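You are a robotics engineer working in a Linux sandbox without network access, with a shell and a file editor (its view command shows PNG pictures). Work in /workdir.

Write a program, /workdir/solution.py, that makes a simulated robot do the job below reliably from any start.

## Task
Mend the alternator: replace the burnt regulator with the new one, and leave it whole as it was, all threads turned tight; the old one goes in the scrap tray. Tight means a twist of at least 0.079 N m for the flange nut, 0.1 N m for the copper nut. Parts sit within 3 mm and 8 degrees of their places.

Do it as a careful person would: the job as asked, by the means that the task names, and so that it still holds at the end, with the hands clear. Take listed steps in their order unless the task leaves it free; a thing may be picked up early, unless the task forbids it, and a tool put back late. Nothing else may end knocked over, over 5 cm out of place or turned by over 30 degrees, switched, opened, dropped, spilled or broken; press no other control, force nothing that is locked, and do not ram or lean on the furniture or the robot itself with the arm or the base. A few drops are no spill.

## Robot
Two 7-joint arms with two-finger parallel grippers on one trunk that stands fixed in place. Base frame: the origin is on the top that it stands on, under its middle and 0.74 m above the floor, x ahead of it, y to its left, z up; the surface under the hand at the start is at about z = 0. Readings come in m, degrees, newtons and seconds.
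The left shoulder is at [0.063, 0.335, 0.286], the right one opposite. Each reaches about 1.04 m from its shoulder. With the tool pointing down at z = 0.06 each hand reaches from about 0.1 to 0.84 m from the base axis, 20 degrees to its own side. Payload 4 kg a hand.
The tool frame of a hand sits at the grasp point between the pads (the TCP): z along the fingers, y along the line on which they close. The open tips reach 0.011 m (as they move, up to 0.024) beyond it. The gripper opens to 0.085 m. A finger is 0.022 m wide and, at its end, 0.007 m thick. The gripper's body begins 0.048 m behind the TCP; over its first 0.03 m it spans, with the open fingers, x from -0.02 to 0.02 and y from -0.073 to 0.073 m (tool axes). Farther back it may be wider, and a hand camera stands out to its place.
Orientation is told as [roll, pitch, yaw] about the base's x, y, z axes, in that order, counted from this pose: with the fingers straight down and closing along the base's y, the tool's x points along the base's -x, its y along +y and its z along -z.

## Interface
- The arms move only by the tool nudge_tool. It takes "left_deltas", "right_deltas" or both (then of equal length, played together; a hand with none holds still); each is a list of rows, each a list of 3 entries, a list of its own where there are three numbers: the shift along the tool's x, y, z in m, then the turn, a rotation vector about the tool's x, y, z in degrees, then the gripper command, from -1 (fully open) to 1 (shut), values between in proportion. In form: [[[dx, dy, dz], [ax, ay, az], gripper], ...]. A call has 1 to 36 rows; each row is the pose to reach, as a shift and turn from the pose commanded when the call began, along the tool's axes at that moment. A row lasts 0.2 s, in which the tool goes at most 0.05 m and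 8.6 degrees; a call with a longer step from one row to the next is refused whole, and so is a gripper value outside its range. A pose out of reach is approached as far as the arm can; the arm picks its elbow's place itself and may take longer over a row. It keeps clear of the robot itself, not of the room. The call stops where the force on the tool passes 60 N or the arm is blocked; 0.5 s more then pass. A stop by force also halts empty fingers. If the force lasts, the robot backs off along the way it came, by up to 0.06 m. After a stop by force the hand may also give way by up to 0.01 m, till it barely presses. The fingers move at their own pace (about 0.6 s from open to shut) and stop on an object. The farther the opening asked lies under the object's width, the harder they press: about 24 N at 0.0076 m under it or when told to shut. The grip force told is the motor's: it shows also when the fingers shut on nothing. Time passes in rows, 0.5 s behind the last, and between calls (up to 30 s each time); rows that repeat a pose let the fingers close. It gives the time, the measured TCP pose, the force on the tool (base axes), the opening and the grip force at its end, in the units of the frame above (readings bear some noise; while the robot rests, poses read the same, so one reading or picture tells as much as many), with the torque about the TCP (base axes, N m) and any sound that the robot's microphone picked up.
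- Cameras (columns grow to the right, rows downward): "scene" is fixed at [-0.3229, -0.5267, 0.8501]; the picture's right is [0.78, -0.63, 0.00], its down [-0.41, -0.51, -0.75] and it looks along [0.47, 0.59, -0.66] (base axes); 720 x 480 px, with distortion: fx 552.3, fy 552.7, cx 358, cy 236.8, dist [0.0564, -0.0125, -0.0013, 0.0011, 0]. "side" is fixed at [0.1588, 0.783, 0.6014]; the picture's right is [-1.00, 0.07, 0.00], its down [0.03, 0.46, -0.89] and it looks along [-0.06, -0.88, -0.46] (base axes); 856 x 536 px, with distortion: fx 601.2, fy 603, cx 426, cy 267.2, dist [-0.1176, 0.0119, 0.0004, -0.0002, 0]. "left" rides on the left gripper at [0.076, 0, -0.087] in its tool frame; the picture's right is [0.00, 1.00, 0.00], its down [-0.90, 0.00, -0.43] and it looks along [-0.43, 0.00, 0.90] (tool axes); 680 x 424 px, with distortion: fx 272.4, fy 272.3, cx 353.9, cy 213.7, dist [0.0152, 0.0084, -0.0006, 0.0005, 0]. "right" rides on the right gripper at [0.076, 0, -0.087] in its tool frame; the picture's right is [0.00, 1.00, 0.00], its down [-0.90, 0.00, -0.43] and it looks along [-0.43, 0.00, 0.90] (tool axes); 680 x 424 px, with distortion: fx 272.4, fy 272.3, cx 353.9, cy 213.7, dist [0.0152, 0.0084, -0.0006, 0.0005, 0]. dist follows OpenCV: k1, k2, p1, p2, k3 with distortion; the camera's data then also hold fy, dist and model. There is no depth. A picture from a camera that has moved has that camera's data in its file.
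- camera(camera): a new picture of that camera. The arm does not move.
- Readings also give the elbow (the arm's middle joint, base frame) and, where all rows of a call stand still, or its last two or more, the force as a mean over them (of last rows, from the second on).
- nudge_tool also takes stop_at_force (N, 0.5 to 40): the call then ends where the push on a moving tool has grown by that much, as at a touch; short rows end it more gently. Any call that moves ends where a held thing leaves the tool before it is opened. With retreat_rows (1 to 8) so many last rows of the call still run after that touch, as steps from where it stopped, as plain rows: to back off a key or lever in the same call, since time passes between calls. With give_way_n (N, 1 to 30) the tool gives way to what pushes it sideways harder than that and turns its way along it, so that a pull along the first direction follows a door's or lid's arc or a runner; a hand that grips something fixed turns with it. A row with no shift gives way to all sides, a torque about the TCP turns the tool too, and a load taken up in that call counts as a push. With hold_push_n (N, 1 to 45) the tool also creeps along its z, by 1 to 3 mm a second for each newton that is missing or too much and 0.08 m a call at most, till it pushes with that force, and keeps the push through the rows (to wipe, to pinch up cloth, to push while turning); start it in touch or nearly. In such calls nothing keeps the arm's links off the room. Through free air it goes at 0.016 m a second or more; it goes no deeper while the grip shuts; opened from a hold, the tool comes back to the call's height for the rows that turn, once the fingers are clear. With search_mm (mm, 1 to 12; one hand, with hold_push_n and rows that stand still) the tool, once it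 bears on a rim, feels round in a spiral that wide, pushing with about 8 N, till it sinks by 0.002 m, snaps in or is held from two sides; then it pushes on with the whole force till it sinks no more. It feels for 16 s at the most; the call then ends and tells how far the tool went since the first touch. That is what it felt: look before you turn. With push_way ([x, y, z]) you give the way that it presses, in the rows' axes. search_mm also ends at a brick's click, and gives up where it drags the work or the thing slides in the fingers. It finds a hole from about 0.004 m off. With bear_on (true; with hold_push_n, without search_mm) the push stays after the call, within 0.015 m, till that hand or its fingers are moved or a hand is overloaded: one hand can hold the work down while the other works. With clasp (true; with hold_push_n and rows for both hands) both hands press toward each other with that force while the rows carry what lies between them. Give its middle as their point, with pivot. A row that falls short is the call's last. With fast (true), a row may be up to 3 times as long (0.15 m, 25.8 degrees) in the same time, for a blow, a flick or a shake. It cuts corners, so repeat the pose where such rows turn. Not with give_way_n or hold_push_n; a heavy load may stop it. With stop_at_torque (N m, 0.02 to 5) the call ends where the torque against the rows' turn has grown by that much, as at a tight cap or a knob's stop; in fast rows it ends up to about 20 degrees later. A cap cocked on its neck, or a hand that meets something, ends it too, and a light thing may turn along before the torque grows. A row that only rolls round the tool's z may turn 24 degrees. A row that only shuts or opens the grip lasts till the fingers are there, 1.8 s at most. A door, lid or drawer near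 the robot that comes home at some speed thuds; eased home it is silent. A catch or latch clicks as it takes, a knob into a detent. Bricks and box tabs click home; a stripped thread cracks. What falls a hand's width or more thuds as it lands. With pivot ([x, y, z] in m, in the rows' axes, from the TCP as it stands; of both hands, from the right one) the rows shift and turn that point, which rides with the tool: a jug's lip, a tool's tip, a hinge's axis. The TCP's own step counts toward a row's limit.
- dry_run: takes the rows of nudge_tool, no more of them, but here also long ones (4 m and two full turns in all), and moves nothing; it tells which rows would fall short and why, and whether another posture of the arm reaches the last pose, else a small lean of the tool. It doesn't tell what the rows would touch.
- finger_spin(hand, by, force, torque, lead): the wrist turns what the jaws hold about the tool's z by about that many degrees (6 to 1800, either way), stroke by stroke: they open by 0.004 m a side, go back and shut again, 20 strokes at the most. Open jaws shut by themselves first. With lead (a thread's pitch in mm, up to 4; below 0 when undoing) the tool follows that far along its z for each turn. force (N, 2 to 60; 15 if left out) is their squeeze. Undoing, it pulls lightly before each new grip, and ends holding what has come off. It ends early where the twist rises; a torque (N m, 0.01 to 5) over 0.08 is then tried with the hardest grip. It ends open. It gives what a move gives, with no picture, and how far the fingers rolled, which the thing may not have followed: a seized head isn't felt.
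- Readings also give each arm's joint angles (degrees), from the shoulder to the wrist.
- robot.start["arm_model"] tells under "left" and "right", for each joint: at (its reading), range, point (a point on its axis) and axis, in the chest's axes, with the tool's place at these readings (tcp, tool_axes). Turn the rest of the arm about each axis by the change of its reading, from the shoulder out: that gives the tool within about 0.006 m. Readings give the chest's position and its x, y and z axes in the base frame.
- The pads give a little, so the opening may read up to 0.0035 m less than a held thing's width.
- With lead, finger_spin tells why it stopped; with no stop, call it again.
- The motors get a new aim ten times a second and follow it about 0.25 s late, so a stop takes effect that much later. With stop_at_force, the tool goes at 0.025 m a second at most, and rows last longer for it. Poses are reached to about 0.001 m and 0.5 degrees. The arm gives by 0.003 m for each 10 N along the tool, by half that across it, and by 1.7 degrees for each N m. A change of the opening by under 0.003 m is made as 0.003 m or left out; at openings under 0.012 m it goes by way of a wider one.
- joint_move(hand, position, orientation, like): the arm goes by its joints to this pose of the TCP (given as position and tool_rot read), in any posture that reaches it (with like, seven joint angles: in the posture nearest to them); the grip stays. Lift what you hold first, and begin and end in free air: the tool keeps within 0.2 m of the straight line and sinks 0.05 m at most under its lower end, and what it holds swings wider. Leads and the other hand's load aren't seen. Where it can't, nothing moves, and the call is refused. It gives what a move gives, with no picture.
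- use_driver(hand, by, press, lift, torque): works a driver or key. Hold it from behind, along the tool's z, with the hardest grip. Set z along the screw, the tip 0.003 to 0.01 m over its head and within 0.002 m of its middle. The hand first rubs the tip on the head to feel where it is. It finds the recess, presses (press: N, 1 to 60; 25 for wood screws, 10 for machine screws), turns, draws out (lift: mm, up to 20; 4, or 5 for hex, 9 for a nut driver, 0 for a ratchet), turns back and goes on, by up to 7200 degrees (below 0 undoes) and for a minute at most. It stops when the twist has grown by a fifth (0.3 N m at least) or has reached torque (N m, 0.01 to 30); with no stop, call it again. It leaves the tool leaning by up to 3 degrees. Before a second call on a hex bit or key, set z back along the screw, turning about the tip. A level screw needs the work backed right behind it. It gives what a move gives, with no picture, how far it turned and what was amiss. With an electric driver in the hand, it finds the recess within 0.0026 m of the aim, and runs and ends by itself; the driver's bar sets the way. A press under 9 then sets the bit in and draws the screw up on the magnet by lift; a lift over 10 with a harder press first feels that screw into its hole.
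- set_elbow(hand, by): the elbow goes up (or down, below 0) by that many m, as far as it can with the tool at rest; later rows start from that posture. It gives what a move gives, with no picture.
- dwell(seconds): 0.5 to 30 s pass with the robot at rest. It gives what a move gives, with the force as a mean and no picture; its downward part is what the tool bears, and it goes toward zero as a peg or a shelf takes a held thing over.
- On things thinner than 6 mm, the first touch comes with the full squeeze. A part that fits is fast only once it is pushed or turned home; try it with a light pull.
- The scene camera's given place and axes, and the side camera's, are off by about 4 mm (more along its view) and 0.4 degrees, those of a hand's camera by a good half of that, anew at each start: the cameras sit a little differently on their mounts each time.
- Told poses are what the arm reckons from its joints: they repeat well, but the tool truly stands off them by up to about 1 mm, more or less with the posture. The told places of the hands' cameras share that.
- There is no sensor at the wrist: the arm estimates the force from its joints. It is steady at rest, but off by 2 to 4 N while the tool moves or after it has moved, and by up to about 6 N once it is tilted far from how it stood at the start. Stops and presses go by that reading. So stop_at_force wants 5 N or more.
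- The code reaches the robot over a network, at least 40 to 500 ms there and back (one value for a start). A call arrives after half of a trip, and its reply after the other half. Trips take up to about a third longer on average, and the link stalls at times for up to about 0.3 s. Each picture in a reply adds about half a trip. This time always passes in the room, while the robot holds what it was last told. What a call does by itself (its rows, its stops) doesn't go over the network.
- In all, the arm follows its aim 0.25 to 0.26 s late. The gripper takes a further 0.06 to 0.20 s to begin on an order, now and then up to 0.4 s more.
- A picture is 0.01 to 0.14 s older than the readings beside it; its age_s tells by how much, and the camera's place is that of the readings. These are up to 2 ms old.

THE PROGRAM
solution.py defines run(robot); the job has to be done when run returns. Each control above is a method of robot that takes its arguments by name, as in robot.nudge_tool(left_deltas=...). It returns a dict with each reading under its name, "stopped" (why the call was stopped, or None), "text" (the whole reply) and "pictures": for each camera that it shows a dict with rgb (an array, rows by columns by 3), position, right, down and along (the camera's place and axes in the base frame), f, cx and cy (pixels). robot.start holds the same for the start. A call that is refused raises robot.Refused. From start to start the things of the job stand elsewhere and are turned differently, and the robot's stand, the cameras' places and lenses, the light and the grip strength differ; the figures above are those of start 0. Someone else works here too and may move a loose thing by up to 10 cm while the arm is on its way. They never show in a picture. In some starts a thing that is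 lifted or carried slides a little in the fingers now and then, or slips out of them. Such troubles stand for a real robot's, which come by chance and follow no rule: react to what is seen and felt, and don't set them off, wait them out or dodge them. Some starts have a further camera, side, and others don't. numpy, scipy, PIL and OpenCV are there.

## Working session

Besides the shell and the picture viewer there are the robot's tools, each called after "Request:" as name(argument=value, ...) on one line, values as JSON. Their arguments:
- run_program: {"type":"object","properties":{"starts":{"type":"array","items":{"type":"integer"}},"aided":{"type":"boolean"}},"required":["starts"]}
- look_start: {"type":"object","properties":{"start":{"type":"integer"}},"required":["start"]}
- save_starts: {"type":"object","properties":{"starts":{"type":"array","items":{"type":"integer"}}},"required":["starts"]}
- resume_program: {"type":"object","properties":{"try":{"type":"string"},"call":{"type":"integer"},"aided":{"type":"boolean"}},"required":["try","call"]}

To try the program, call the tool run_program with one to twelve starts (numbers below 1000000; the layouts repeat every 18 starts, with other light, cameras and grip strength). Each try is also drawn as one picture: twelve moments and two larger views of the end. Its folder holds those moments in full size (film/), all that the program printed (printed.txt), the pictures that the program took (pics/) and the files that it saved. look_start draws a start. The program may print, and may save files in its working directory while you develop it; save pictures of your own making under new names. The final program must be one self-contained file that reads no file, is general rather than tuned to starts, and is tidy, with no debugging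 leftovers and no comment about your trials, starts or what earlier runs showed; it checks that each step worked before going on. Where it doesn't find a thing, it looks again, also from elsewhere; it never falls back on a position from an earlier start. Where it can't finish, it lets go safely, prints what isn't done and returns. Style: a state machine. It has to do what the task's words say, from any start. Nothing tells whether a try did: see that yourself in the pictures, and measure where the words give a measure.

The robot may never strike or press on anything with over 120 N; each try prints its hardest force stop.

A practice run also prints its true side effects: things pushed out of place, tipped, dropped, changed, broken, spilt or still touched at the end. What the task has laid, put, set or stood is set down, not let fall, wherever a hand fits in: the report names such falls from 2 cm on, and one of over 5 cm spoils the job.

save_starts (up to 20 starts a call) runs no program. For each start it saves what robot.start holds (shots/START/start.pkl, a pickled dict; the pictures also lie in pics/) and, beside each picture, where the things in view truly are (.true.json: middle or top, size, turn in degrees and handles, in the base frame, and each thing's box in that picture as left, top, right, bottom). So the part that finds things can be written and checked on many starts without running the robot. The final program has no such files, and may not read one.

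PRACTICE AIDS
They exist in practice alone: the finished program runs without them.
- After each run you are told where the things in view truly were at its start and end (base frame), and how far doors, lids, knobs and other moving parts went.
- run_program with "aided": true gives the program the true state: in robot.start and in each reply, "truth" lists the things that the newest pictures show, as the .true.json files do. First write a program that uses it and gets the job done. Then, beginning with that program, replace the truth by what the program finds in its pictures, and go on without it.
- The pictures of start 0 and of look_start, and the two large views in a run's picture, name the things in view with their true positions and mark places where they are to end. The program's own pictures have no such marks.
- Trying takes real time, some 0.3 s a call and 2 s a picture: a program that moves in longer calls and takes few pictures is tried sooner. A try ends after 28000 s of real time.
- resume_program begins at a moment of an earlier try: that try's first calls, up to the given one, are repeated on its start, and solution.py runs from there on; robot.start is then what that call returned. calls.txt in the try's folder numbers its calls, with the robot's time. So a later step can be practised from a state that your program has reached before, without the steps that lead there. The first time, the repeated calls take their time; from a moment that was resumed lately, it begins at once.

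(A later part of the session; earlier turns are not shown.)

```bash
cd /workdir && cat src/c_vision.py
```

```text
# ---------------------------------------------------------------------------- vision

def camera_pose(data):
    axes = np.array([data["right"], data["down"], data["along"]], float).T
    return motion(1000 * np.array(data["position"], float), Rotation.from_matrix(axes).as_rotvec(degrees=True))


class Picture:
    """A picture from a hand's camera, with its colours taken relative to the table's white."""

    def __init__(self, data, arm):
        self.arm, self.opening, self.told = arm, arm.opening, camera_pose(data)
        self.hand = self.told @ inverse(arm.mount)
        self.focus = np.array([data["f"], data.get("fy", data["f"])])
        self.centre = np.array([data["cx"], data["cy"]])
        self.distortion = np.array(data.get("dist", np.zeros(5)), float)
        rgb = np.asarray(data["rgb"], np.float32)[..., :3]
        some = rgb[::4, ::4].reshape(-1, 3)
        grey = some[some.min(1) >= 0.7 * some.max(1)]
        white = np.median(grey[grey.sum(1) >= np.percentile(grey.sum(1), 65)], axis=0)
        self.tone = cv2.GaussianBlur(rgb / white, (0, 0), 0.6)
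        self.size = np.array(rgb.shape[1::-1])

    @property
    def camera(self):
        return self.told @ self.arm.mount_error

    @property
    def eye(self):
        return self.camera[:3, 3]

    def project(self, points, camera=None):
        x, y, z = np.moveaxis(apply(inverse(self.camera if camera is None else camera), points), -1, 0)
        x, y = x / np.maximum(z, 1e-3), y / np.maximum(z, 1e-3)
        k1, k2, p1, p2, k3 = self.distortion
        r2 = np.minimum(x * x + y * y, 3)
        scale = 1 + r2 * (k1 + r2 * (k2 + r2 * k3)) + 2 * np.clip(p1 * y + p2 * x, -0.1, 0.1)
        return np.stack([x * scale + p2 * r2, y * scale + p1 * r2], -1) * self.focus + self.centre

    def pixel_at(self, pose):
        """How wide a pixel is at this pose."""
        return math.dist(self.eye, pose[:3, 3]) / self.focus[0]

    def sight_lines(self, pixels):
        flat = ((pixels - self.centre) / self.focus).reshape(-1, 1, 2)
        flat = cv2.undistortPoints(flat, np.eye(3), self.distortion).reshape(-1, 2)
        return level(flat, 1) @ self.camera[:3, :3].T

    def clear(self, screens=(), margin=2):
        """The pixels that show neither the fingers nor any of these solids."""
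        covered = np.zeros(self.size[::-1], np.uint8)
        if screens:
            columns, rows = (np.arange(1, size, 3) for size in self.size)
            ends = self.eye + 3000 * self.sight_lines(lattice(rows, columns)[:, ::-1])
            hit = np.any([solid.blocks(self.eye, ends, swell=2) for solid in screens], axis=0)
            covered = cv2.resize(hit.reshape(len(rows), -1).astype(np.uint8), tuple(self.size),
                                 interpolation=cv2.INTER_NEAREST)
        for solid in finger_solids(self.opening):
            corners = self.project(apply(self.hand, solid.corners)).round().astype(np.int32)
            cv2.fillConvexPoly(covered, cv2.convexHull(corners), 1)
        covered[[0, -1]] = covered[:, [0, -1]] = 1
        return cv2.dilate(covered, np.ones((2 * margin + 1,) * 2, np.uint8)) == 0

    def at(self, image, pixels):
        columns, rows = np.moveaxis(np.clip(pixels + 0.5, 0, self.size - 1).astype(int), -1, 0)
        return image[rows, columns]

    def colour(self, test, blur):
        return cv2.GaussianBlur(test(*np.moveaxis(self.tone, -1, 0)), (0, 0), blur)

    @cached_property
    def grain(self):
        """The way across the edge at each pixel, as a complex number with twice that angle."""
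        down, right = np.gradient(self.tone, axis=(0, 1))
        twice = ((right + 1j * down) ** 2).sum(2)
        distinct = ramp(np.sqrt(abs(twice) / (self.tone.mean(2) + 0.02)), 0.015, 0.06)
        return gaussian_filter(distinct * twice / (abs(twice) + 1e-9), 0.8)

    def nearest_edges(self, pixels, normals, reach):
        """How far along each normal the nearest strong edge lies, and how distinct it is."""
        steps = np.arange(-reach - 1, reach + 1.01, 0.25)
        across = pixels[:, None] + steps[:, None] * normals[:, None]
        along = normals[:, None, ::-1] * (1, -1)
        profile = sum(cv2.remap(self.tone, (across + side * along).astype(np.float32), None,
                                cv2.INTER_CUBIC) for side in (-1, 0, 1)) / 3
        slope = np.linalg.norm(profile[:, 4:] - profile[:, :-4], axis=2)
        slope /= np.sqrt(profile.mean((1, 2)) + 0.02)[:, None]
        before, here, after, steps = slope[:, :-2], slope[:, 1:-1], slope[:, 2:], steps[3:-3]
        peaks = (here >= before) & (here > after)
        best = np.arange(len(pixels)), (peaks * here * np.exp(-(steps / reach) ** 2)).argmax(1)
        bend = np.minimum(before[best] - 2 * here[best] + after[best], -1e-6)
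        shift = np.clip(0.5 * (before[best] - after[best]) / bend, -1, 1)
        return steps[best[1]] + 0.25 * shift, peaks[best] * ramp(here[best], 0.02, 0.1)


def find_pattern(pictures, pattern, xs, ys, screens, yaws=None):
    """The pose among those given at which the pattern agrees best, and how well (0 to 1)."""
    spots, places = np.vstack([pattern.inside, pattern.outside]), level(lattice(xs, ys), 0)
    layers = []
    for picture in pictures:
        clear = picture.clear(screens, margin=4)
        layers.append((picture, np.dstack([picture.colour(pattern.colour, pattern.blur) * clear, clear])))
    best = (-1, None)
    for yaw in pattern.yaws if yaws is None else yaws:
        points = places[:, None] + apply(frame(yaw=yaw), spots)
        sums = sum(picture.at(layer, picture.project(points)) for picture, layer in layers)
        share = sums[..., 0] / np.maximum(sums[..., 1], 1)
        score = share[:, :len(pattern.inside)].mean(1) - share[:, len(pattern.inside):].mean(1)
        if score.max() > best[0]:
            best = (score.max(), frame(*places[score.argmax()], yaw))
    return best[1], best[0]


def search(pictures, pattern, area, screens=()):
    """Looks for a pattern over an area (x from, x to, y from, y to), first coarsely, then finely."""
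    step = pattern.step
    pose, _ = find_pattern(pictures, pattern, np.arange(*area[:2], step), np.arange(*area[2:], step), screens)
    near = np.linspace(-1.5, 1.5, 13)
    yaws = yaw_of(pose) + near * (pattern.yaws[1] - pattern.yaws[0]) if len(pattern.yaws) > 1 else None
    return find_pattern(pictures, pattern, pose[0, 3] + step * near, pose[1, 3] + step * near, screens, yaws)


def shown_edges(picture, shape, pose, clear):
    """The shape's edge points that the picture shows, their pixels and the normals there."""
    points, tangents = shape.edges(apply(inverse(pose), picture.eye))
    pixels = picture.project(apply(pose, points))
    way = picture.project(apply(pose, points + tangents)) - pixels
    length = np.linalg.norm(way, axis=1)
    shown = picture.at(clear, pixels) & (length > 0.2)
    return points[shown], pixels[shown], way[shown, ::-1] * (1, -1) / length[shown, None]


def match_edges(picture, shape, poses, shifts):
    """Which of the poses, under which of the shifts, lays the shape best on the picture's edges."""
    clear = picture.clear()
    grain, best = picture.grain * clear, (-1.0, poses[0])
    for pose in poses:
        points, _, normals = shown_edges(picture, shape, pose, np.ones_like(clear))
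        every = max(1, len(points) // 100)
        pixels = picture.project(apply(pose, points[::every]) + shifts[:, None])
        agreement = (picture.at(grain, pixels) @ (normals[::every] @ (1, -1j)) ** 2).real
        scores = agreement / np.maximum(picture.at(clear, pixels).sum(1), 0.5 * pixels.shape[1] + 1)
        if scores.max() > best[0]:
            best = (scores.max(), motion(shifts[scores.argmax()]) @ pose)
    return best


def fit_edges(pictures, shape, guess, slack, axes=None, start=None, reaches=(4, 3, 2, 1.5), calibrate=False):
    """Moves a shape until its edges lie on those of the pictures.

    slack tells how uncertain the guess is along and about the axes (by default its own). With
    calibrate, the camera's place on the hand is mended too. Gives the pose and the share of
    the edges that are found.
    """
    axes, pose = (guess if given is None else given for given in (axes, start))
    arm, within = pictures[0].arm, inverse(axes) @ guess
    slack = np.r_[slack, (3, 3, 3, 0.4, 0.4, 0.4) if calibrate else np.zeros(6)]
    free, values, share = slack > 0, np.zeros(12), 0.0
    first_error, clears = arm.mount_error, [picture.clear() for picture in pictures]

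    def unpack(scaled):
        values[free] = scaled * slack[free]
        return axes @ motion(values[:3], values[3:6]) @ within, first_error @ motion(values[6:9], values[9:])

    def misses(scaled, marks):
        trial, error = unpack(scaled)
        return np.concatenate([
            ((picture.project(apply(trial, points), picture.told @ error) - pixels) * normals).sum(1)
            for picture, points, pixels, normals in marks])

    def costs(change, scaled, marks, weights, scale):
        miss = misses(scaled + change, marks) / scale
        tamed = scale * np.sign(miss) * np.sqrt(np.log1p(miss * miss))
        return np.r_[weights * tamed, 0.1 * math.sqrt(len(miss) / len(marks)) * (scaled + change)]

    step = inverse(axes) @ pose @ inverse(within)
    scaled = np.r_[step[:3, 3], turn_of(step), np.zeros(6)][free] / slack[free]
    for reach in reaches:
        marks, weights = [], []
        for picture, clear in zip(pictures, clears):
            points, pixels, normals = shown_edges(picture, shape, pose, clear)
            if len(points) >= 12:
                offsets, distinct = picture.nearest_edges(pixels, normals, reach)
                marks.append((picture, points, pixels + offsets[:, None] * normals, normals))
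                weights.extend(distinct)
        if not marks:
            return pose, 0.0
        weights = np.array(weights)
        scaled += least_squares(costs, np.zeros(len(scaled)), max_nfev=8,
                                args=(scaled, marks, weights, max(0.35, reach / 4))).x
        share = np.mean((weights > 0.25) & (np.abs(misses(scaled, marks)) < 0.9))
        pose, arm.mount_error = unpack(scaled)
    return pose, float(share)


def steps_within(reach, step):
    return step * np.arange(-round(reach / step), round(reach / step) + 1)


def turned_ways(picture, kind, pose, reach):
    """The pose, turned by up to so much, in steps that the picture tells apart."""
    step = math.degrees(2.5 * picture.pixel_at(pose) / kind.shape.radius)
    return [pose @ frame(yaw=yaw) for yaw in steps_within(0 if kind.round else min(reach, 180), step)]


def rate(picture, kind, guess, slack, axes=None):
    """How well (0 to 2) a part shows within about three times the slack of the guess, and at which pose."""
    axes = guess if axes is None else axes
    shifts = lattice(*(steps_within(3 * along, 1.6 * picture.pixel_at(guess)) for along in slack[:3]))
    poses = turned_ways(picture, kind, guess, 3 * slack[5])
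    score, start = match_edges(picture, kind.shape, poses, shifts @ axes[:3, :3].T)
    slack = np.r_[slack[:5], 0 if kind.round else slack[5]]
    pose, share = fit_edges([picture], kind.shape, guess, slack, axes, start)
    return score + share, pose


def sight(picture, kind, guess, slack, axes=None, least=0.85):
    """The pose of a part that is near the guess, or None."""
    score, pose = rate(picture, kind, guess, slack, axes)
    return pose if score > least else None


def rate_in_all(pictures, kind, guess, slack):
    """Of the poses that the single pictures suggest, the one on which they agree best, with its score."""
    poses = [rate(picture, kind, guess, slack)[1] for picture in pictures]
    scores = [np.mean([rate(picture, kind, pose, (0.5, 0.5, 0, 0, 0, 2))[0] for picture in pictures])
              for pose in poses]
    return max(scores), poses[np.argmax(scores)]


def scan(picture, kind, places):
    """How well, and at which poses, something like a part shows among these places."""
    busy = picture.clear() & (cv2.blur(abs(picture.grain), (15, 15)) > 0.08)
    places, found = places[picture.at(busy, picture.project(places + (0, 0, 8)))], []
    tiles = np.unique(places // (48, 48, 80), axis=0, return_inverse=True)[1].ravel()
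    for tile in np.unique(tiles):
        some = places[tiles == tile]
        poses = turned_ways(picture, kind, frame(*some[0]), 180)
        found.append(match_edges(picture, kind.shape, poses, some - some[0]))
    return [(score, pose) for score, pose in found if score > 0.25]


def bare_table(pictures, cells, screens):
    """Which cells of the table are seen with nothing on them."""
    seen, marked = np.zeros(len(cells), bool), np.zeros(len(cells), bool)
    for picture in pictures:
        tone = cv2.GaussianBlur(picture.tone, (0, 0), 1.0)
        bright = tone.mean(2)
        slope = np.hypot(*np.gradient(bright)) / (bright + 0.1)
        plain = (slope < 0.035) & (bright > 0.3) & (np.ptp(tone, axis=2) < 0.4 * bright)
        pixels = picture.project(cells)
        shown = picture.at(picture.clear(screens, margin=6), pixels)
        seen |= shown
        marked |= shown & ~picture.at(cv2.erode(plain.astype(np.uint8), np.ones((3, 3))) > 0, pixels)
    return seen & ~marked


def cover_yaw(pictures, pose, marks):
    """The cover's pose, turned to where these bright marks on it show best."""
    turns = [pose @ frame(yaw=yaw) for yaw in range(360)]
    points = np.array([apply(turn, marks) for turn in turns])
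    score = sum(picture.at((1 - picture.colour(dark, 3)) * picture.clear(), picture.project(points))
                for picture in pictures)
    return turns[int(np.argmax(score.sum(1)))]


def calibrate(close, far, guess):
    """Finds the alternator and the camera's true place on the hand from views all round it."""
    arm, (x, y) = close[0].arm, guess[:2, 3]
    arm.mount_error = np.eye(4)
    middles = [search([picture], COVER_PATTERN, (x - 24, x + 24, y - 24, y + 24))[0][:2, 3] for picture in close]
    terms = np.vstack([np.c_[np.eye(2), -picture.hand[:2, :2]] for picture in close])
    x, y, *shift = np.linalg.lstsq(terms, np.ravel(middles), rcond=None)[0]
    arm.mount_error = motion((inverse(close[0].told) @ close[0].hand)[:3, :2] @ shift)
    pose = cover_yaw(close, frame(x, y), [*level(STUDS, COVER_TOP + 6), (*COVER_LABEL, COVER_TOP)])
    return fit_edges(close + far, whole_shape(), pose, (3, 3, 0, 0, 0, 5),
                     reaches=(7, 5, 4, 3, 2, 1.5, 1.5), calibrate=True)
```

```bash
cd /workdir && cat src/d_arm.py
```

```text
# ---------------------------------------------------------------------------- the arms

SHUT, WIDE = 0.0, 85.0
TOOL_AXES = np.array([1, -1, -1])
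WRIST_HEIGHT, WRIST_LIMIT, NEAREST, FARTHEST = 310, 150, 250, 715


class Arm:
    """One arm: its readings and its moves."""

    def __init__(self, robot, side):
        self.robot, self.side = robot, side
        self.sign = 1 if side == "left" else -1
        self.shoulder = np.array([60.0, 330.0 * self.sign, 286.0])
        self.read(robot.start)
        self.mount = inverse(self.pose) @ camera_pose(robot.start["pictures"][side])
        self.mount_error = np.eye(4)
        self.aim, self.jaws = self.pose, WIDE

    def read(self, reply):
        turn = Rotation.from_euler("xyz", reply[f"{self.side}_tool_rot"], degrees=True)
        self.pose = motion(1000 * np.array(reply[f"{self.side}_position"], float),
                           turn.as_rotvec(degrees=True)) @ frame(yaw=180)
        self.opening = 1000 * reply[f"{self.side}_width"]
        self.stopped = reply.get("stopped")
        self.joints = np.array(reply[f"{self.side}_joint angles"], float)
        last_joint = -self.sign * self.joints[6]
        self.wrist = last_joint + wrap(self.wrist_at(self.pose) - last_joint)

    def look(self):
        return Picture(self.robot.camera(camera=self.side)["pictures"][self.side], self)

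    def bearing(self, pose):
        x, y = pose[:2, 3] - self.shoulder[:2]
        return math.degrees(math.atan2(y, x))

    def wrist_at(self, pose):
        return wrap(yaw_of(pose) - self.bearing(pose))

    def with_wrist(self, pose, wrist):
        return frame(*pose[:3, 3], self.bearing(pose) + wrist)

    def reaches(self, pose):
        span = math.dist(apply(pose, (0, 0, WRIST_HEIGHT)), self.shoulder)
        return NEAREST <= span <= FARTHEST + 1 and abs(self.wrist_at(pose)) <= WRIST_LIMIT + 1

    def under_ceiling(self, pose):
        """The pose, lowered as far as the arm's length asks."""
        rest = math.sqrt(max(0.0, FARTHEST ** 2 - math.dist(pose[:2, 3], self.shoulder[:2]) ** 2))
        return at_height(pose, min(pose[2, 3], self.shoulder[2] - WRIST_HEIGHT + rest))

    def line(self, start, end, step=45.0, turn_step=8.0):
        """Poses on a straight line, turning the way that the wrist allows."""
        turn = self.wrist_at(end) - self.wrist_at(start) + self.bearing(end) - self.bearing(start)
        shift, lean = end[:3, 3] - start[:3, 3], lean_of(end) - lean_of(start)
        count = math.ceil(max(0.1, np.linalg.norm(shift) / step, math.hypot(turn, *lean) / turn_step))
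        return [motion(start[:3, 3] + share * shift, lean_of(start) + share * lean)
                @ frame(yaw=yaw_of(start) + share * turn) for share in np.arange(1, count + 1) / count]

    def lines(self, corners, step=45.0, turn_step=8.0):
        return [pose for start, end in zip(corners, corners[1:])
                for pose in self.line(start, end, step, turn_step)]

    def rows(self, poses, jaws):
        rows, last = [], np.zeros(3)
        for pose, width in zip(poses, jaws):
            step = inverse(self.aim) @ pose
            turn = turn_of(step)
            if np.linalg.norm(turn - last) > 180:
                turn *= 1 - 360 / np.linalg.norm(turn)
            last = turn
            rows.append([(step[:3, 3] * TOOL_AXES / 1000).tolist(), (turn * TOOL_AXES).tolist(),
                         float(np.clip(1 - 2 * width / WIDE, -1, 1))])
        return {f"{self.side}_deltas": rows}

    def can_follow(self, poses):
        some = poses[::-1][::math.ceil(len(poses) / 30)][::-1]
        return "every row is in reach" in self.robot.dry_run(**self.rows(some, [self.jaws] * len(some)))

    def play(self, poses, jaws=None, touching=False, **options):
        """Runs through the poses with the jaws so wide at each; tells whether the last was reached."""
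        jaws = jaws or [self.jaws] * len(poses)
        for first in range(0, len(poses), 36):
            some, widths = poses[first:first + 36], jaws[first:first + 36]
            self.read(self.robot.nudge_tool(**self.rows(some, widths), **options))
            self.jaws, miss = widths[-1], inverse(some[-1]) @ self.pose
            if self.stopped or np.linalg.norm(miss[:3, 3]) > 8:
                self.aim = self.pose
                return False
            self.aim = some[-1] if touching else some[-1] @ motion(0.4 * miss[:3, 3], 0.4 * turn_of(miss))
        return True

    def go(self, pose, step=45.0, **options):
        return self.play(self.line(self.aim, pose, step) + [pose], **options)

    def feel(self, pose, step=3.0, force=8.0):
        """Goes slowly to a pose, or to the first touch on the way."""
        return self.go(pose, step, touching=True, stop_at_force=force)

    def set_jaws(self, width):
        self.play([self.aim], [width], touching=True)

    @staticmethod
    def rolled(start, turn, rise=0.0):
        count = max(1, math.ceil(abs(turn) / 23.5))
        return [start @ frame(z=rise * share, yaw=turn * share)
                for share in np.arange(1, count + 1) / count]

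    def roll(self, turn, rise=0.0):
        return self.play(self.rolled(self.aim, turn, rise), touching=True)

    def unwind_wrist(self):
        if abs(self.wrist) > WRIST_LIMIT + 1:
            self.roll(math.copysign(WRIST_LIMIT - 5, self.wrist) - self.wrist)

    @property
    def twisted(self):
        """Whether the joints along the arm have wound up toward their ends."""
        return np.abs(self.joints[[0, 2, 4]]).max() > 145

    def untwist(self, wrist):
        """Takes the posture with those joints near their middles, by way of a lower elbow if need be."""
        pose, half = self.with_wrist(self.aim, wrist), self.sign * self.bearing(self.aim) / 2
        turn = Rotation.from_matrix((pose @ frame(yaw=180))[:3, :3]).as_euler("xyz", degrees=True)
        for elbow in (-40, -40, 80):
            try:
                self.read(self.robot.joint_move(
                    hand=self.side, position=(pose[:3, 3] / 1000).tolist(), orientation=turn.tolist(),
                    like=[-half, 5, half, 80, 0, 95, -self.sign * wrist]))
                break
            except self.robot.Refused:
                self.shift_elbow(elbow)
        self.aim = self.pose

    def shift_elbow(self, by):
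        self.read(self.robot.set_elbow(hand=self.side, by=by / 1000))

    def regrip(self, turn, opening, at=None):
        """Opens, goes to a pose close by if one is given, rolls and shuts again."""
        poses = [self.aim] if at is None else [self.aim, at]
        poses += self.rolled(poses[-1], turn)
        return self.play(poses + poses[-1:], [opening] * len(poses) + [SHUT], touching=True)

    def spin(self, turn, lead, torque):
        """Lets the wrist turn a nut; tells whether the twist has stopped it."""
        self.read(self.robot.finger_spin(hand=self.side, by=turn, lead=lead, torque=torque))
        self.aim, self.jaws = self.pose, self.opening
        return bool(self.stopped)
```

```bash
cd /workdir && cat src/e_bench.py
```

```text
# ---------------------------------------------------------------------------- the bench

@dataclass(eq=False)
class Grasp:
    """Where the hand takes a part, in the part's frame.

    serves tells whether the part can be fitted from this grasp or, if it is tipped, turned over.
    """
    pose: np.ndarray
    width: float
    opening: float
    serves: bool = True

    def leant(self, lean):
        """The same grasp, leant over the fingertips' lower corner."""
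        corner = frame(11 * np.sign(lean), 0, -finger_reach(self.width))
        shift = frame(x=-4 * np.sign(lean))
        return replace(self, pose=self.pose @ shift @ corner @ motion(turn=(0, lean, 0)) @ inverse(corner))

    def cramped(self, lean):
        return replace(self.leant(lean), opening=self.width + 8, serves=self.serves and lean == 0)


@dataclass(eq=False)
class Kind:
    """What parts of one kind share while they rest on the same side.

    travel is the way from clear of the studs to the seat. A tipped kind leans by tilt toward
    its x, and is let go with the hand leaning back by lean.
    """
    shape: Shape
    bodies: tuple
    grasps: list
    travel: float
    symmetry: int = 360
    pitch: float = 0.0
    thread: float = 0.0
    tilt: float = 0.0
    lean: float = 0.0

    @property
    def round(self):
        """Whether it may lie or sit turned any way."""
        return self.symmetry < 360

    @cached_property
    def skin(self):
        return np.vstack([body.skin(8) for body in self.bodies])

    def tipped(self, tilt, grasps, lean=64, yaw=0, symmetry=360, shape=None):
        """The same part, turned by yaw about its own axis and then tipped over."""
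        shape, rest = shape or self.shape, motion(turn=(0, tilt, 0)) @ frame(yaw=yaw)
        points = apply(rest, shape.outline)
        low, high = points.min(0), points.max(0)
        rest = frame(*-(low + high)[:2] / 2, -low[2]) @ rest
        bodies = tuple(body.moved(rest) for body in self.bodies)
        return Kind(shape.moved(rest), bodies, grasps, self.travel, symmetry, tilt=tilt, lean=lean)


def grasps_about(x, y, z, yaws, width, serves=True):
    return [Grasp(frame(x, y, z, yaw), width, width + 14, serves) for yaw in yaws]


def turning(x, z, width, yaws=(0,), lean=0):
    """Grasps of a tipped part at x: those that turn it over, and some that only move it."""
    hands = [frame(x, 0, z, yaw) @ frame(x=0 if lean else 6) for yaw in yaws]
    return ([Grasp(hand, width, width + 14).leant(lean) for hand in hands]
            + grasps_about(x, 0, z, (0, 180), width, serves=False))


def round_kind(shape, radius, height, width, grip_height, travel, symmetry=360, **more):
    grasps = [Grasp(frame(z=grip_height, yaw=30 + yaw), width, width + 14, symmetry != 60 or yaw % 60 == 0)
              for yaw in range(0, 360, 15)]
    return Kind(shape, (column(circle(0, 0, radius, 12), 0, height),), grasps, travel, symmetry, **more)


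def nut_rests(flange, flats, bore, pitch, thread, travel):
    nut = round_kind(nut_shape(flange, flats, bore), flange / 2, 8.8, flats, 26.5, travel, 60,
                     pitch=pitch, thread=thread)
    on_side, on_head = (lying_nut_shape(flange, flats, bore, on_flat) for on_flat in (True, False))
    return (nut, nut.tipped(104, turning(-3.5, 26.5, flange), shape=on_side),
            nut.tipped(180, turning(0, 26.5, flange, range(0, 360, 15)), symmetry=15, shape=on_head))


FLANGE_NUT_RESTS = nut_rests(14, 10.1, 6, pitch=1.0, thread=6.3, travel=18)
COPPER_NUT_RESTS = nut_rests(17, 12.9, 8, pitch=1.25, thread=7.5, travel=20)
BUSH = round_kind(bush_shape(), 10.5, 12, 20.9, 26, 32, symmetry=15)
BUSH_RESTS = BUSH, BUSH.tipped(90, turning(0, 27, 20.9))
COVER = round_kind(cover_shape(), 66, 48, 27.1, 57, 64)
GUARD = Kind(guard_shape(), (box((-17.5, 12.5), (-12.5, 12.5), (0, 23)),),
             grasps_about(2, 0, 35, (0, 180), 24.7)
             + grasps_about(0, 0, 35, (22, 158, 202, 338), 24.7, serves=False)
             + grasps_about(-2.5, 0, 35, (90, 270), 29.9, serves=False), 27)
GUARD_RESTS = (GUARD, GUARD.tipped(61, turning(0, 27, 24.7), yaw=180),
               GUARD.tipped(90, turning(0, 28, 24.7, lean=26)),
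               GUARD.tipped(180, turning(-2.5, 29, 24.7, lean=26)))
REGULATOR = Kind(
    regulator_shape(), (box((-29.4, 16.5), (-21.6, 21.6), (0, 22)), box((-6.4, 6.4), (-46.4, 46.4), (0, 24))),
    grasps_about(-20, 0, 25, (0, 180), 43.9)
    + grasps_about(-6.4, 0, 25, (90, 270), 46, serves=False)
    + grasps_about(-4.4, -24, 25, (90, 270), 26.4, serves=False)
    + grasps_about(-4.4, 24, 25, (90, 270), 26.4, serves=False), 45)
OVERTURNED = REGULATOR.tipped(
    180, grasps_about(0, 0, 28, (0, 180), 46, serves=False) + grasps_about(0, -13.6, 28, (90, 270), 43.9, serves=False),
    lean=76, yaw=90)
BURNT_RESTS = REGULATOR, OVERTURNED
NEW_RESTS = REGULATOR, replace(OVERTURNED, grasps=turning(0, 28, 46, (0, 180), lean=45) + OVERTURNED.grasps[2:])


class Place(enum.Enum):
    SEAT, HAND, LOOSE, TRAY, UNKNOWN = range(5)


@dataclass(eq=False)
class Part:
    """rests are the kinds as which it can lie, the upright one first; kind is how it lies now.

    seat is in the alternator's frame. rise is how far a nut that is not tight stands above it.
    """
    name: str
    rests: tuple
    seat: np.ndarray
    place: Place = Place.SEAT
    pose: np.ndarray = None
    rise: float = None
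    misses: list = field(default_factory=list)

    def __post_init__(self):
        self.kind = self.rests[0]

    def missed(self, kind, pose):
        """How often it has not been got from here, when it was taken to lie so."""
        return sum(kind is other and math.dist(pose[:3, 3], miss[:3, 3]) < 8 for other, miss in self.misses)

    @property
    def on_top(self):
        """Whether it is on the alternator, in its seat or not."""
        return self.place is Place.SEAT or self.place is Place.LOOSE and self.pose[2, 3] > 100


@cache
def hand_skin(opening):
    return np.vstack([solid.skin(8) for solid in (*finger_solids(opening), *WRIST_SOLIDS)])


def gap(poses, points, obstacles):
    """The least distance from the obstacles that the points keep at all these poses."""
    points = np.vstack([apply(pose, points) for pose in poses]).astype(np.float32)
    low, high = points.min(0) - 30, points.max(0) + 30
    return min([solid.gap(points).min() for solid in obstacles
                if (solid.corners.max(0) > low).all() and (solid.corners.min(0) < high).all()] + [30])


class Bench:
    """What is known of the table and of what stands on it."""
    CELL = 4
    XS, YS = np.arange(-40, 621, CELL), np.arange(-420, 521, CELL)
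    CELLS = level(lattice(XS, YS), 0)

    def __init__(self, parts):
        self.parts = parts
        self.alternator = self.wall = self.leaflet = self.tray = self.bare = None
        self.kept_free, self.spoilt = [], []

    def on_alternator(self, solids):
        return [solid.moved(self.alternator) for solid in solids]

    def landmarks(self, alternator=True):
        """The big things, as far as they have been found."""
        solids = [*POST_SOLIDS, *(column(circle(60, y, 58, 12), 0, 340) for y in (-330, 330))]
        if alternator and self.alternator is not None:
            solids += self.on_alternator(ALTERNATOR_SOLIDS)
        if self.wall is not None:
            solids.append(WALL_SOLID.moved(self.wall))
        if self.leaflet is not None:
            solids.append(LEAFLET_SOLID.moved(self.leaflet))
        if self.tray is not None:
            solids += [wall.moved(self.tray) for wall in TRAY_WALLS]
        return solids

    def lying(self, but=None):
        return [body.moved(part.pose) for part in self.parts for body in part.kind.bodies
                if part.place in (Place.LOOSE, Place.TRAY) and part is not but]

    def obstacles(self, but=None, alternator=True):
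        return self.landmarks(alternator) + self.lying(but)

    def ground(self, part, eye, top):
        """Places in view on which a lost part may lie, with the alternator's top so high."""
        plate, _, body, _ = self.on_alternator(ALTERNATOR_SOLIDS)
        open_cells = binary_dilation(self.bare.reshape(len(self.XS), -1), iterations=4).ravel()
        for solid in self.landmarks():
            open_cells |= solid.gap(self.CELLS) < 60
        cells = self.CELLS[open_cells & (np.linalg.norm(self.CELLS[:, :2] - eye[:2], axis=1) < 1.2 * eye[2])]
        places = (cells[:, None] + level(lattice((-1, 1), (-1, 1)), 0)).reshape(-1, 3)
        for solid, z in ((TRAY_SOLID.moved(self.tray), TRAY_FLOOR), (plate, 12), (body, top)):
            places[solid.gap(places + (0, 0, 1)) < 0, 2] = z
        for solid in self.obstacles(but=part):
            places = places[~solid.blocks(eye, places + (0, 0, 8), swell=-1) | (places[:, 2] == top)]
        return places[self.vacant(part, places, 4)]

    def vacant(self, part, places, margin):
        """Which of the places are not taken up by the other parts or the alternator's bolts."""
        solids = self.lying(but=part) + self.on_alternator(BOLT_SOLIDS)
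        solids += self.on_alternator(TOP_SOLIDS) if part.rests[0].pitch else []
        return np.all([solid.gap(places + (0, 0, 4)) > margin for solid in solids], axis=0)

    def was_bare(self, pose):
        return self.bare[np.linalg.norm(self.CELLS - pose[:3, 3], axis=1).argmin()] and pose[2, 3] < 1

    def room(self, arm, pose, opening, obstacles):
        """How clear the hand stays when it comes straight down to this pose."""
        skin = hand_skin(round(opening))
        if not (arm.reaches(pose) and arm.reaches(raised(pose, 60))) or apply(pose, skin)[:, 2].min() < 0.5:
            return -1
        return gap([raised(pose, by) for by in (0, 25, 60)], skin, obstacles)

    def lookout(self, arm, pose, above, wrists=(0, 60, -60, 120, -120)):
        """A free pose of the hand, at least so high above this one, from which its camera sees it."""
        obstacles = self.obstacles()
        for more, back, wrist in itertools.product((0, 50, 110, 180), (-0.3, 0.3), wrists):
            hand = arm.with_wrist(raised(pose, above + more), wrist) @ frame(x=back * (above + more))
            if arm.reaches(hand) and gap([hand, raised(hand, 40)], hand_skin(WIDE), obstacles) >= 15:
                return hand
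        return None

    def elbow_room(self, part):
        """For each cell, how far the bare table goes on about it when the part is away."""
        free = self.bare.copy()
        for solid in self.obstacles(but=part) + self.kept_free + [TRAY_SOLID.moved(self.tray)]:
            free &= solid.gap(self.CELLS + (0, 0, 4)) > 0
        for spot in self.spoilt:
            free &= np.linalg.norm(self.CELLS - spot[:3, 3], axis=1) > 10
        free = np.pad(free.reshape(len(self.XS), -1), 1).astype(np.uint8)
        return self.CELL * cv2.distanceTransform(free, cv2.DIST_L2, 5)[1:-1, 1:-1]

    def turning_spots(self, arms, part, release):
        """Poses on the table at which the first of the arms can let go of the part in this way, the best first."""
        distance, obstacles = self.elbow_room(part), self.obstacles(but=part)
        skin = apply(release.pose, hand_skin(round(release.opening)))
        low, spare = skin[skin[:, 2] < 25], distance.ravel() - part.kind.shape.radius
        spans = np.array([np.linalg.norm(self.CELLS[:, :2] - arm.shoulder[:2], axis=1) for arm in arms])
        in_reach = np.minimum(np.minimum(spans - NEAREST, FARTHEST - spans), 40)
        worth = (np.minimum(spare, 55) + np.maximum(in_reach[0], in_reach[1] - 20)
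                 - 0.05 * np.linalg.norm(self.CELLS - self.alternator[:3, 3], axis=1))
        usable = (spare >= 5) & (in_reach.max(0) > 15) & (self.CELLS[:, :2] % (4 * self.CELL) == 0).all(1)
        for place in self.CELLS[usable][np.argsort(-worth[usable])]:
            poses = [frame(*place, yaw) for yaw in range(0, 360, 15)]
            for pose in sorted(poses, key=lambda pose: abs(abs(arms[0].wrist_at(pose)) - 50)):
                cells = ((apply(pose, low) - self.CELLS[0])[:, :2] / self.CELL).round().astype(int)
                if (distance[tuple(np.clip(cells, 0, np.array(distance.shape) - 1).T)].min() > 0
                        and self.room(arms[0], pose @ release.pose, release.opening, obstacles) >= 8):
                    yield pose

    def spots(self, arm, part, near):
        """Bare places for a part, the handiest first: for each, the poses in which it fits there."""
        distance = self.elbow_room(part)
        steps, yaws = self.CELL * np.arange(-17, 18), np.arange(0, 360, 15)
        spare = []
        for yaw in yaws:
            about = apply(frame(yaw=-yaw), level(lattice(steps, steps), 4))
            footprint = np.any([body.gap(about) < 1 for body in part.kind.bodies], axis=0)
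            spare.append(cv2.erode(distance, footprint.reshape(len(steps), -1).astype(np.uint8)).ravel())
        spare, places = np.array(spare), self.CELLS[:, :2]
        span = np.linalg.norm(places - arm.shoulder[:2], axis=1)
        cost = np.linalg.norm(places - near[:2, 3], axis=1) - 12 * np.minimum(spare.max(0), 38)
        usable = ((spare.max(0) >= 8) & (span > NEAREST + 10) & (span < FARTHEST - 30)
                  & (places[:, 0] > 20) & (np.abs(places[:, 1]) <= arm.shoulder[1] + 10))
        while usable.any():
            best = np.where(usable, cost, np.inf).argmin()
            usable &= np.linalg.norm(places - places[best], axis=1) > 15
            enough = spare[:, best] >= max(8, min(24, spare[:, best].max() - 4))
            yield [frame(*places[best], yaw=yaw) for yaw in yaws[enough]]

    def way(self, arm, goal, load=()):
        """A clear way up, across and down to the goal, as low as can be, or None."""
        start, obstacles = arm.aim, self.obstacles()
        points = np.vstack([hand_skin(round(max(arm.opening, arm.jaws))), *load])
        lowest = max(start[2, 3], goal[2, 3], 100 if apart(start, goal) > 30 else 0)
        heights = np.arange(lowest, max(lowest, 400) + 1, 15)
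        middle = frame(*(start[:3, 3] + goal[:3, 3]) / 2)
        for margin, ahead, z in itertools.product((10, 3), (None, 50, 110), heights):
            hubs = [] if ahead is None else [
                arm.with_wrist(frame(x=ahead) @ middle, arm.wrist_at(end)) for end in (start, goal)]
            corners = [at_height(corner, z) for corner in (start, *hubs, goal)]
            across = [arm.under_ceiling(pose) for pose in corners[:1] + arm.lines(corners, 22, 16)]
            if all(map(arm.reaches, across[1:])) and gap(across, points, obstacles) >= margin:
                across = [arm.under_ceiling(pose) for pose in corners[:1] + arm.lines(corners, 35, 7.5)]
                poses = arm.lines([start, *across, goal])
                if arm.can_follow(poses):
                    return poses + [goal]
        return None
```

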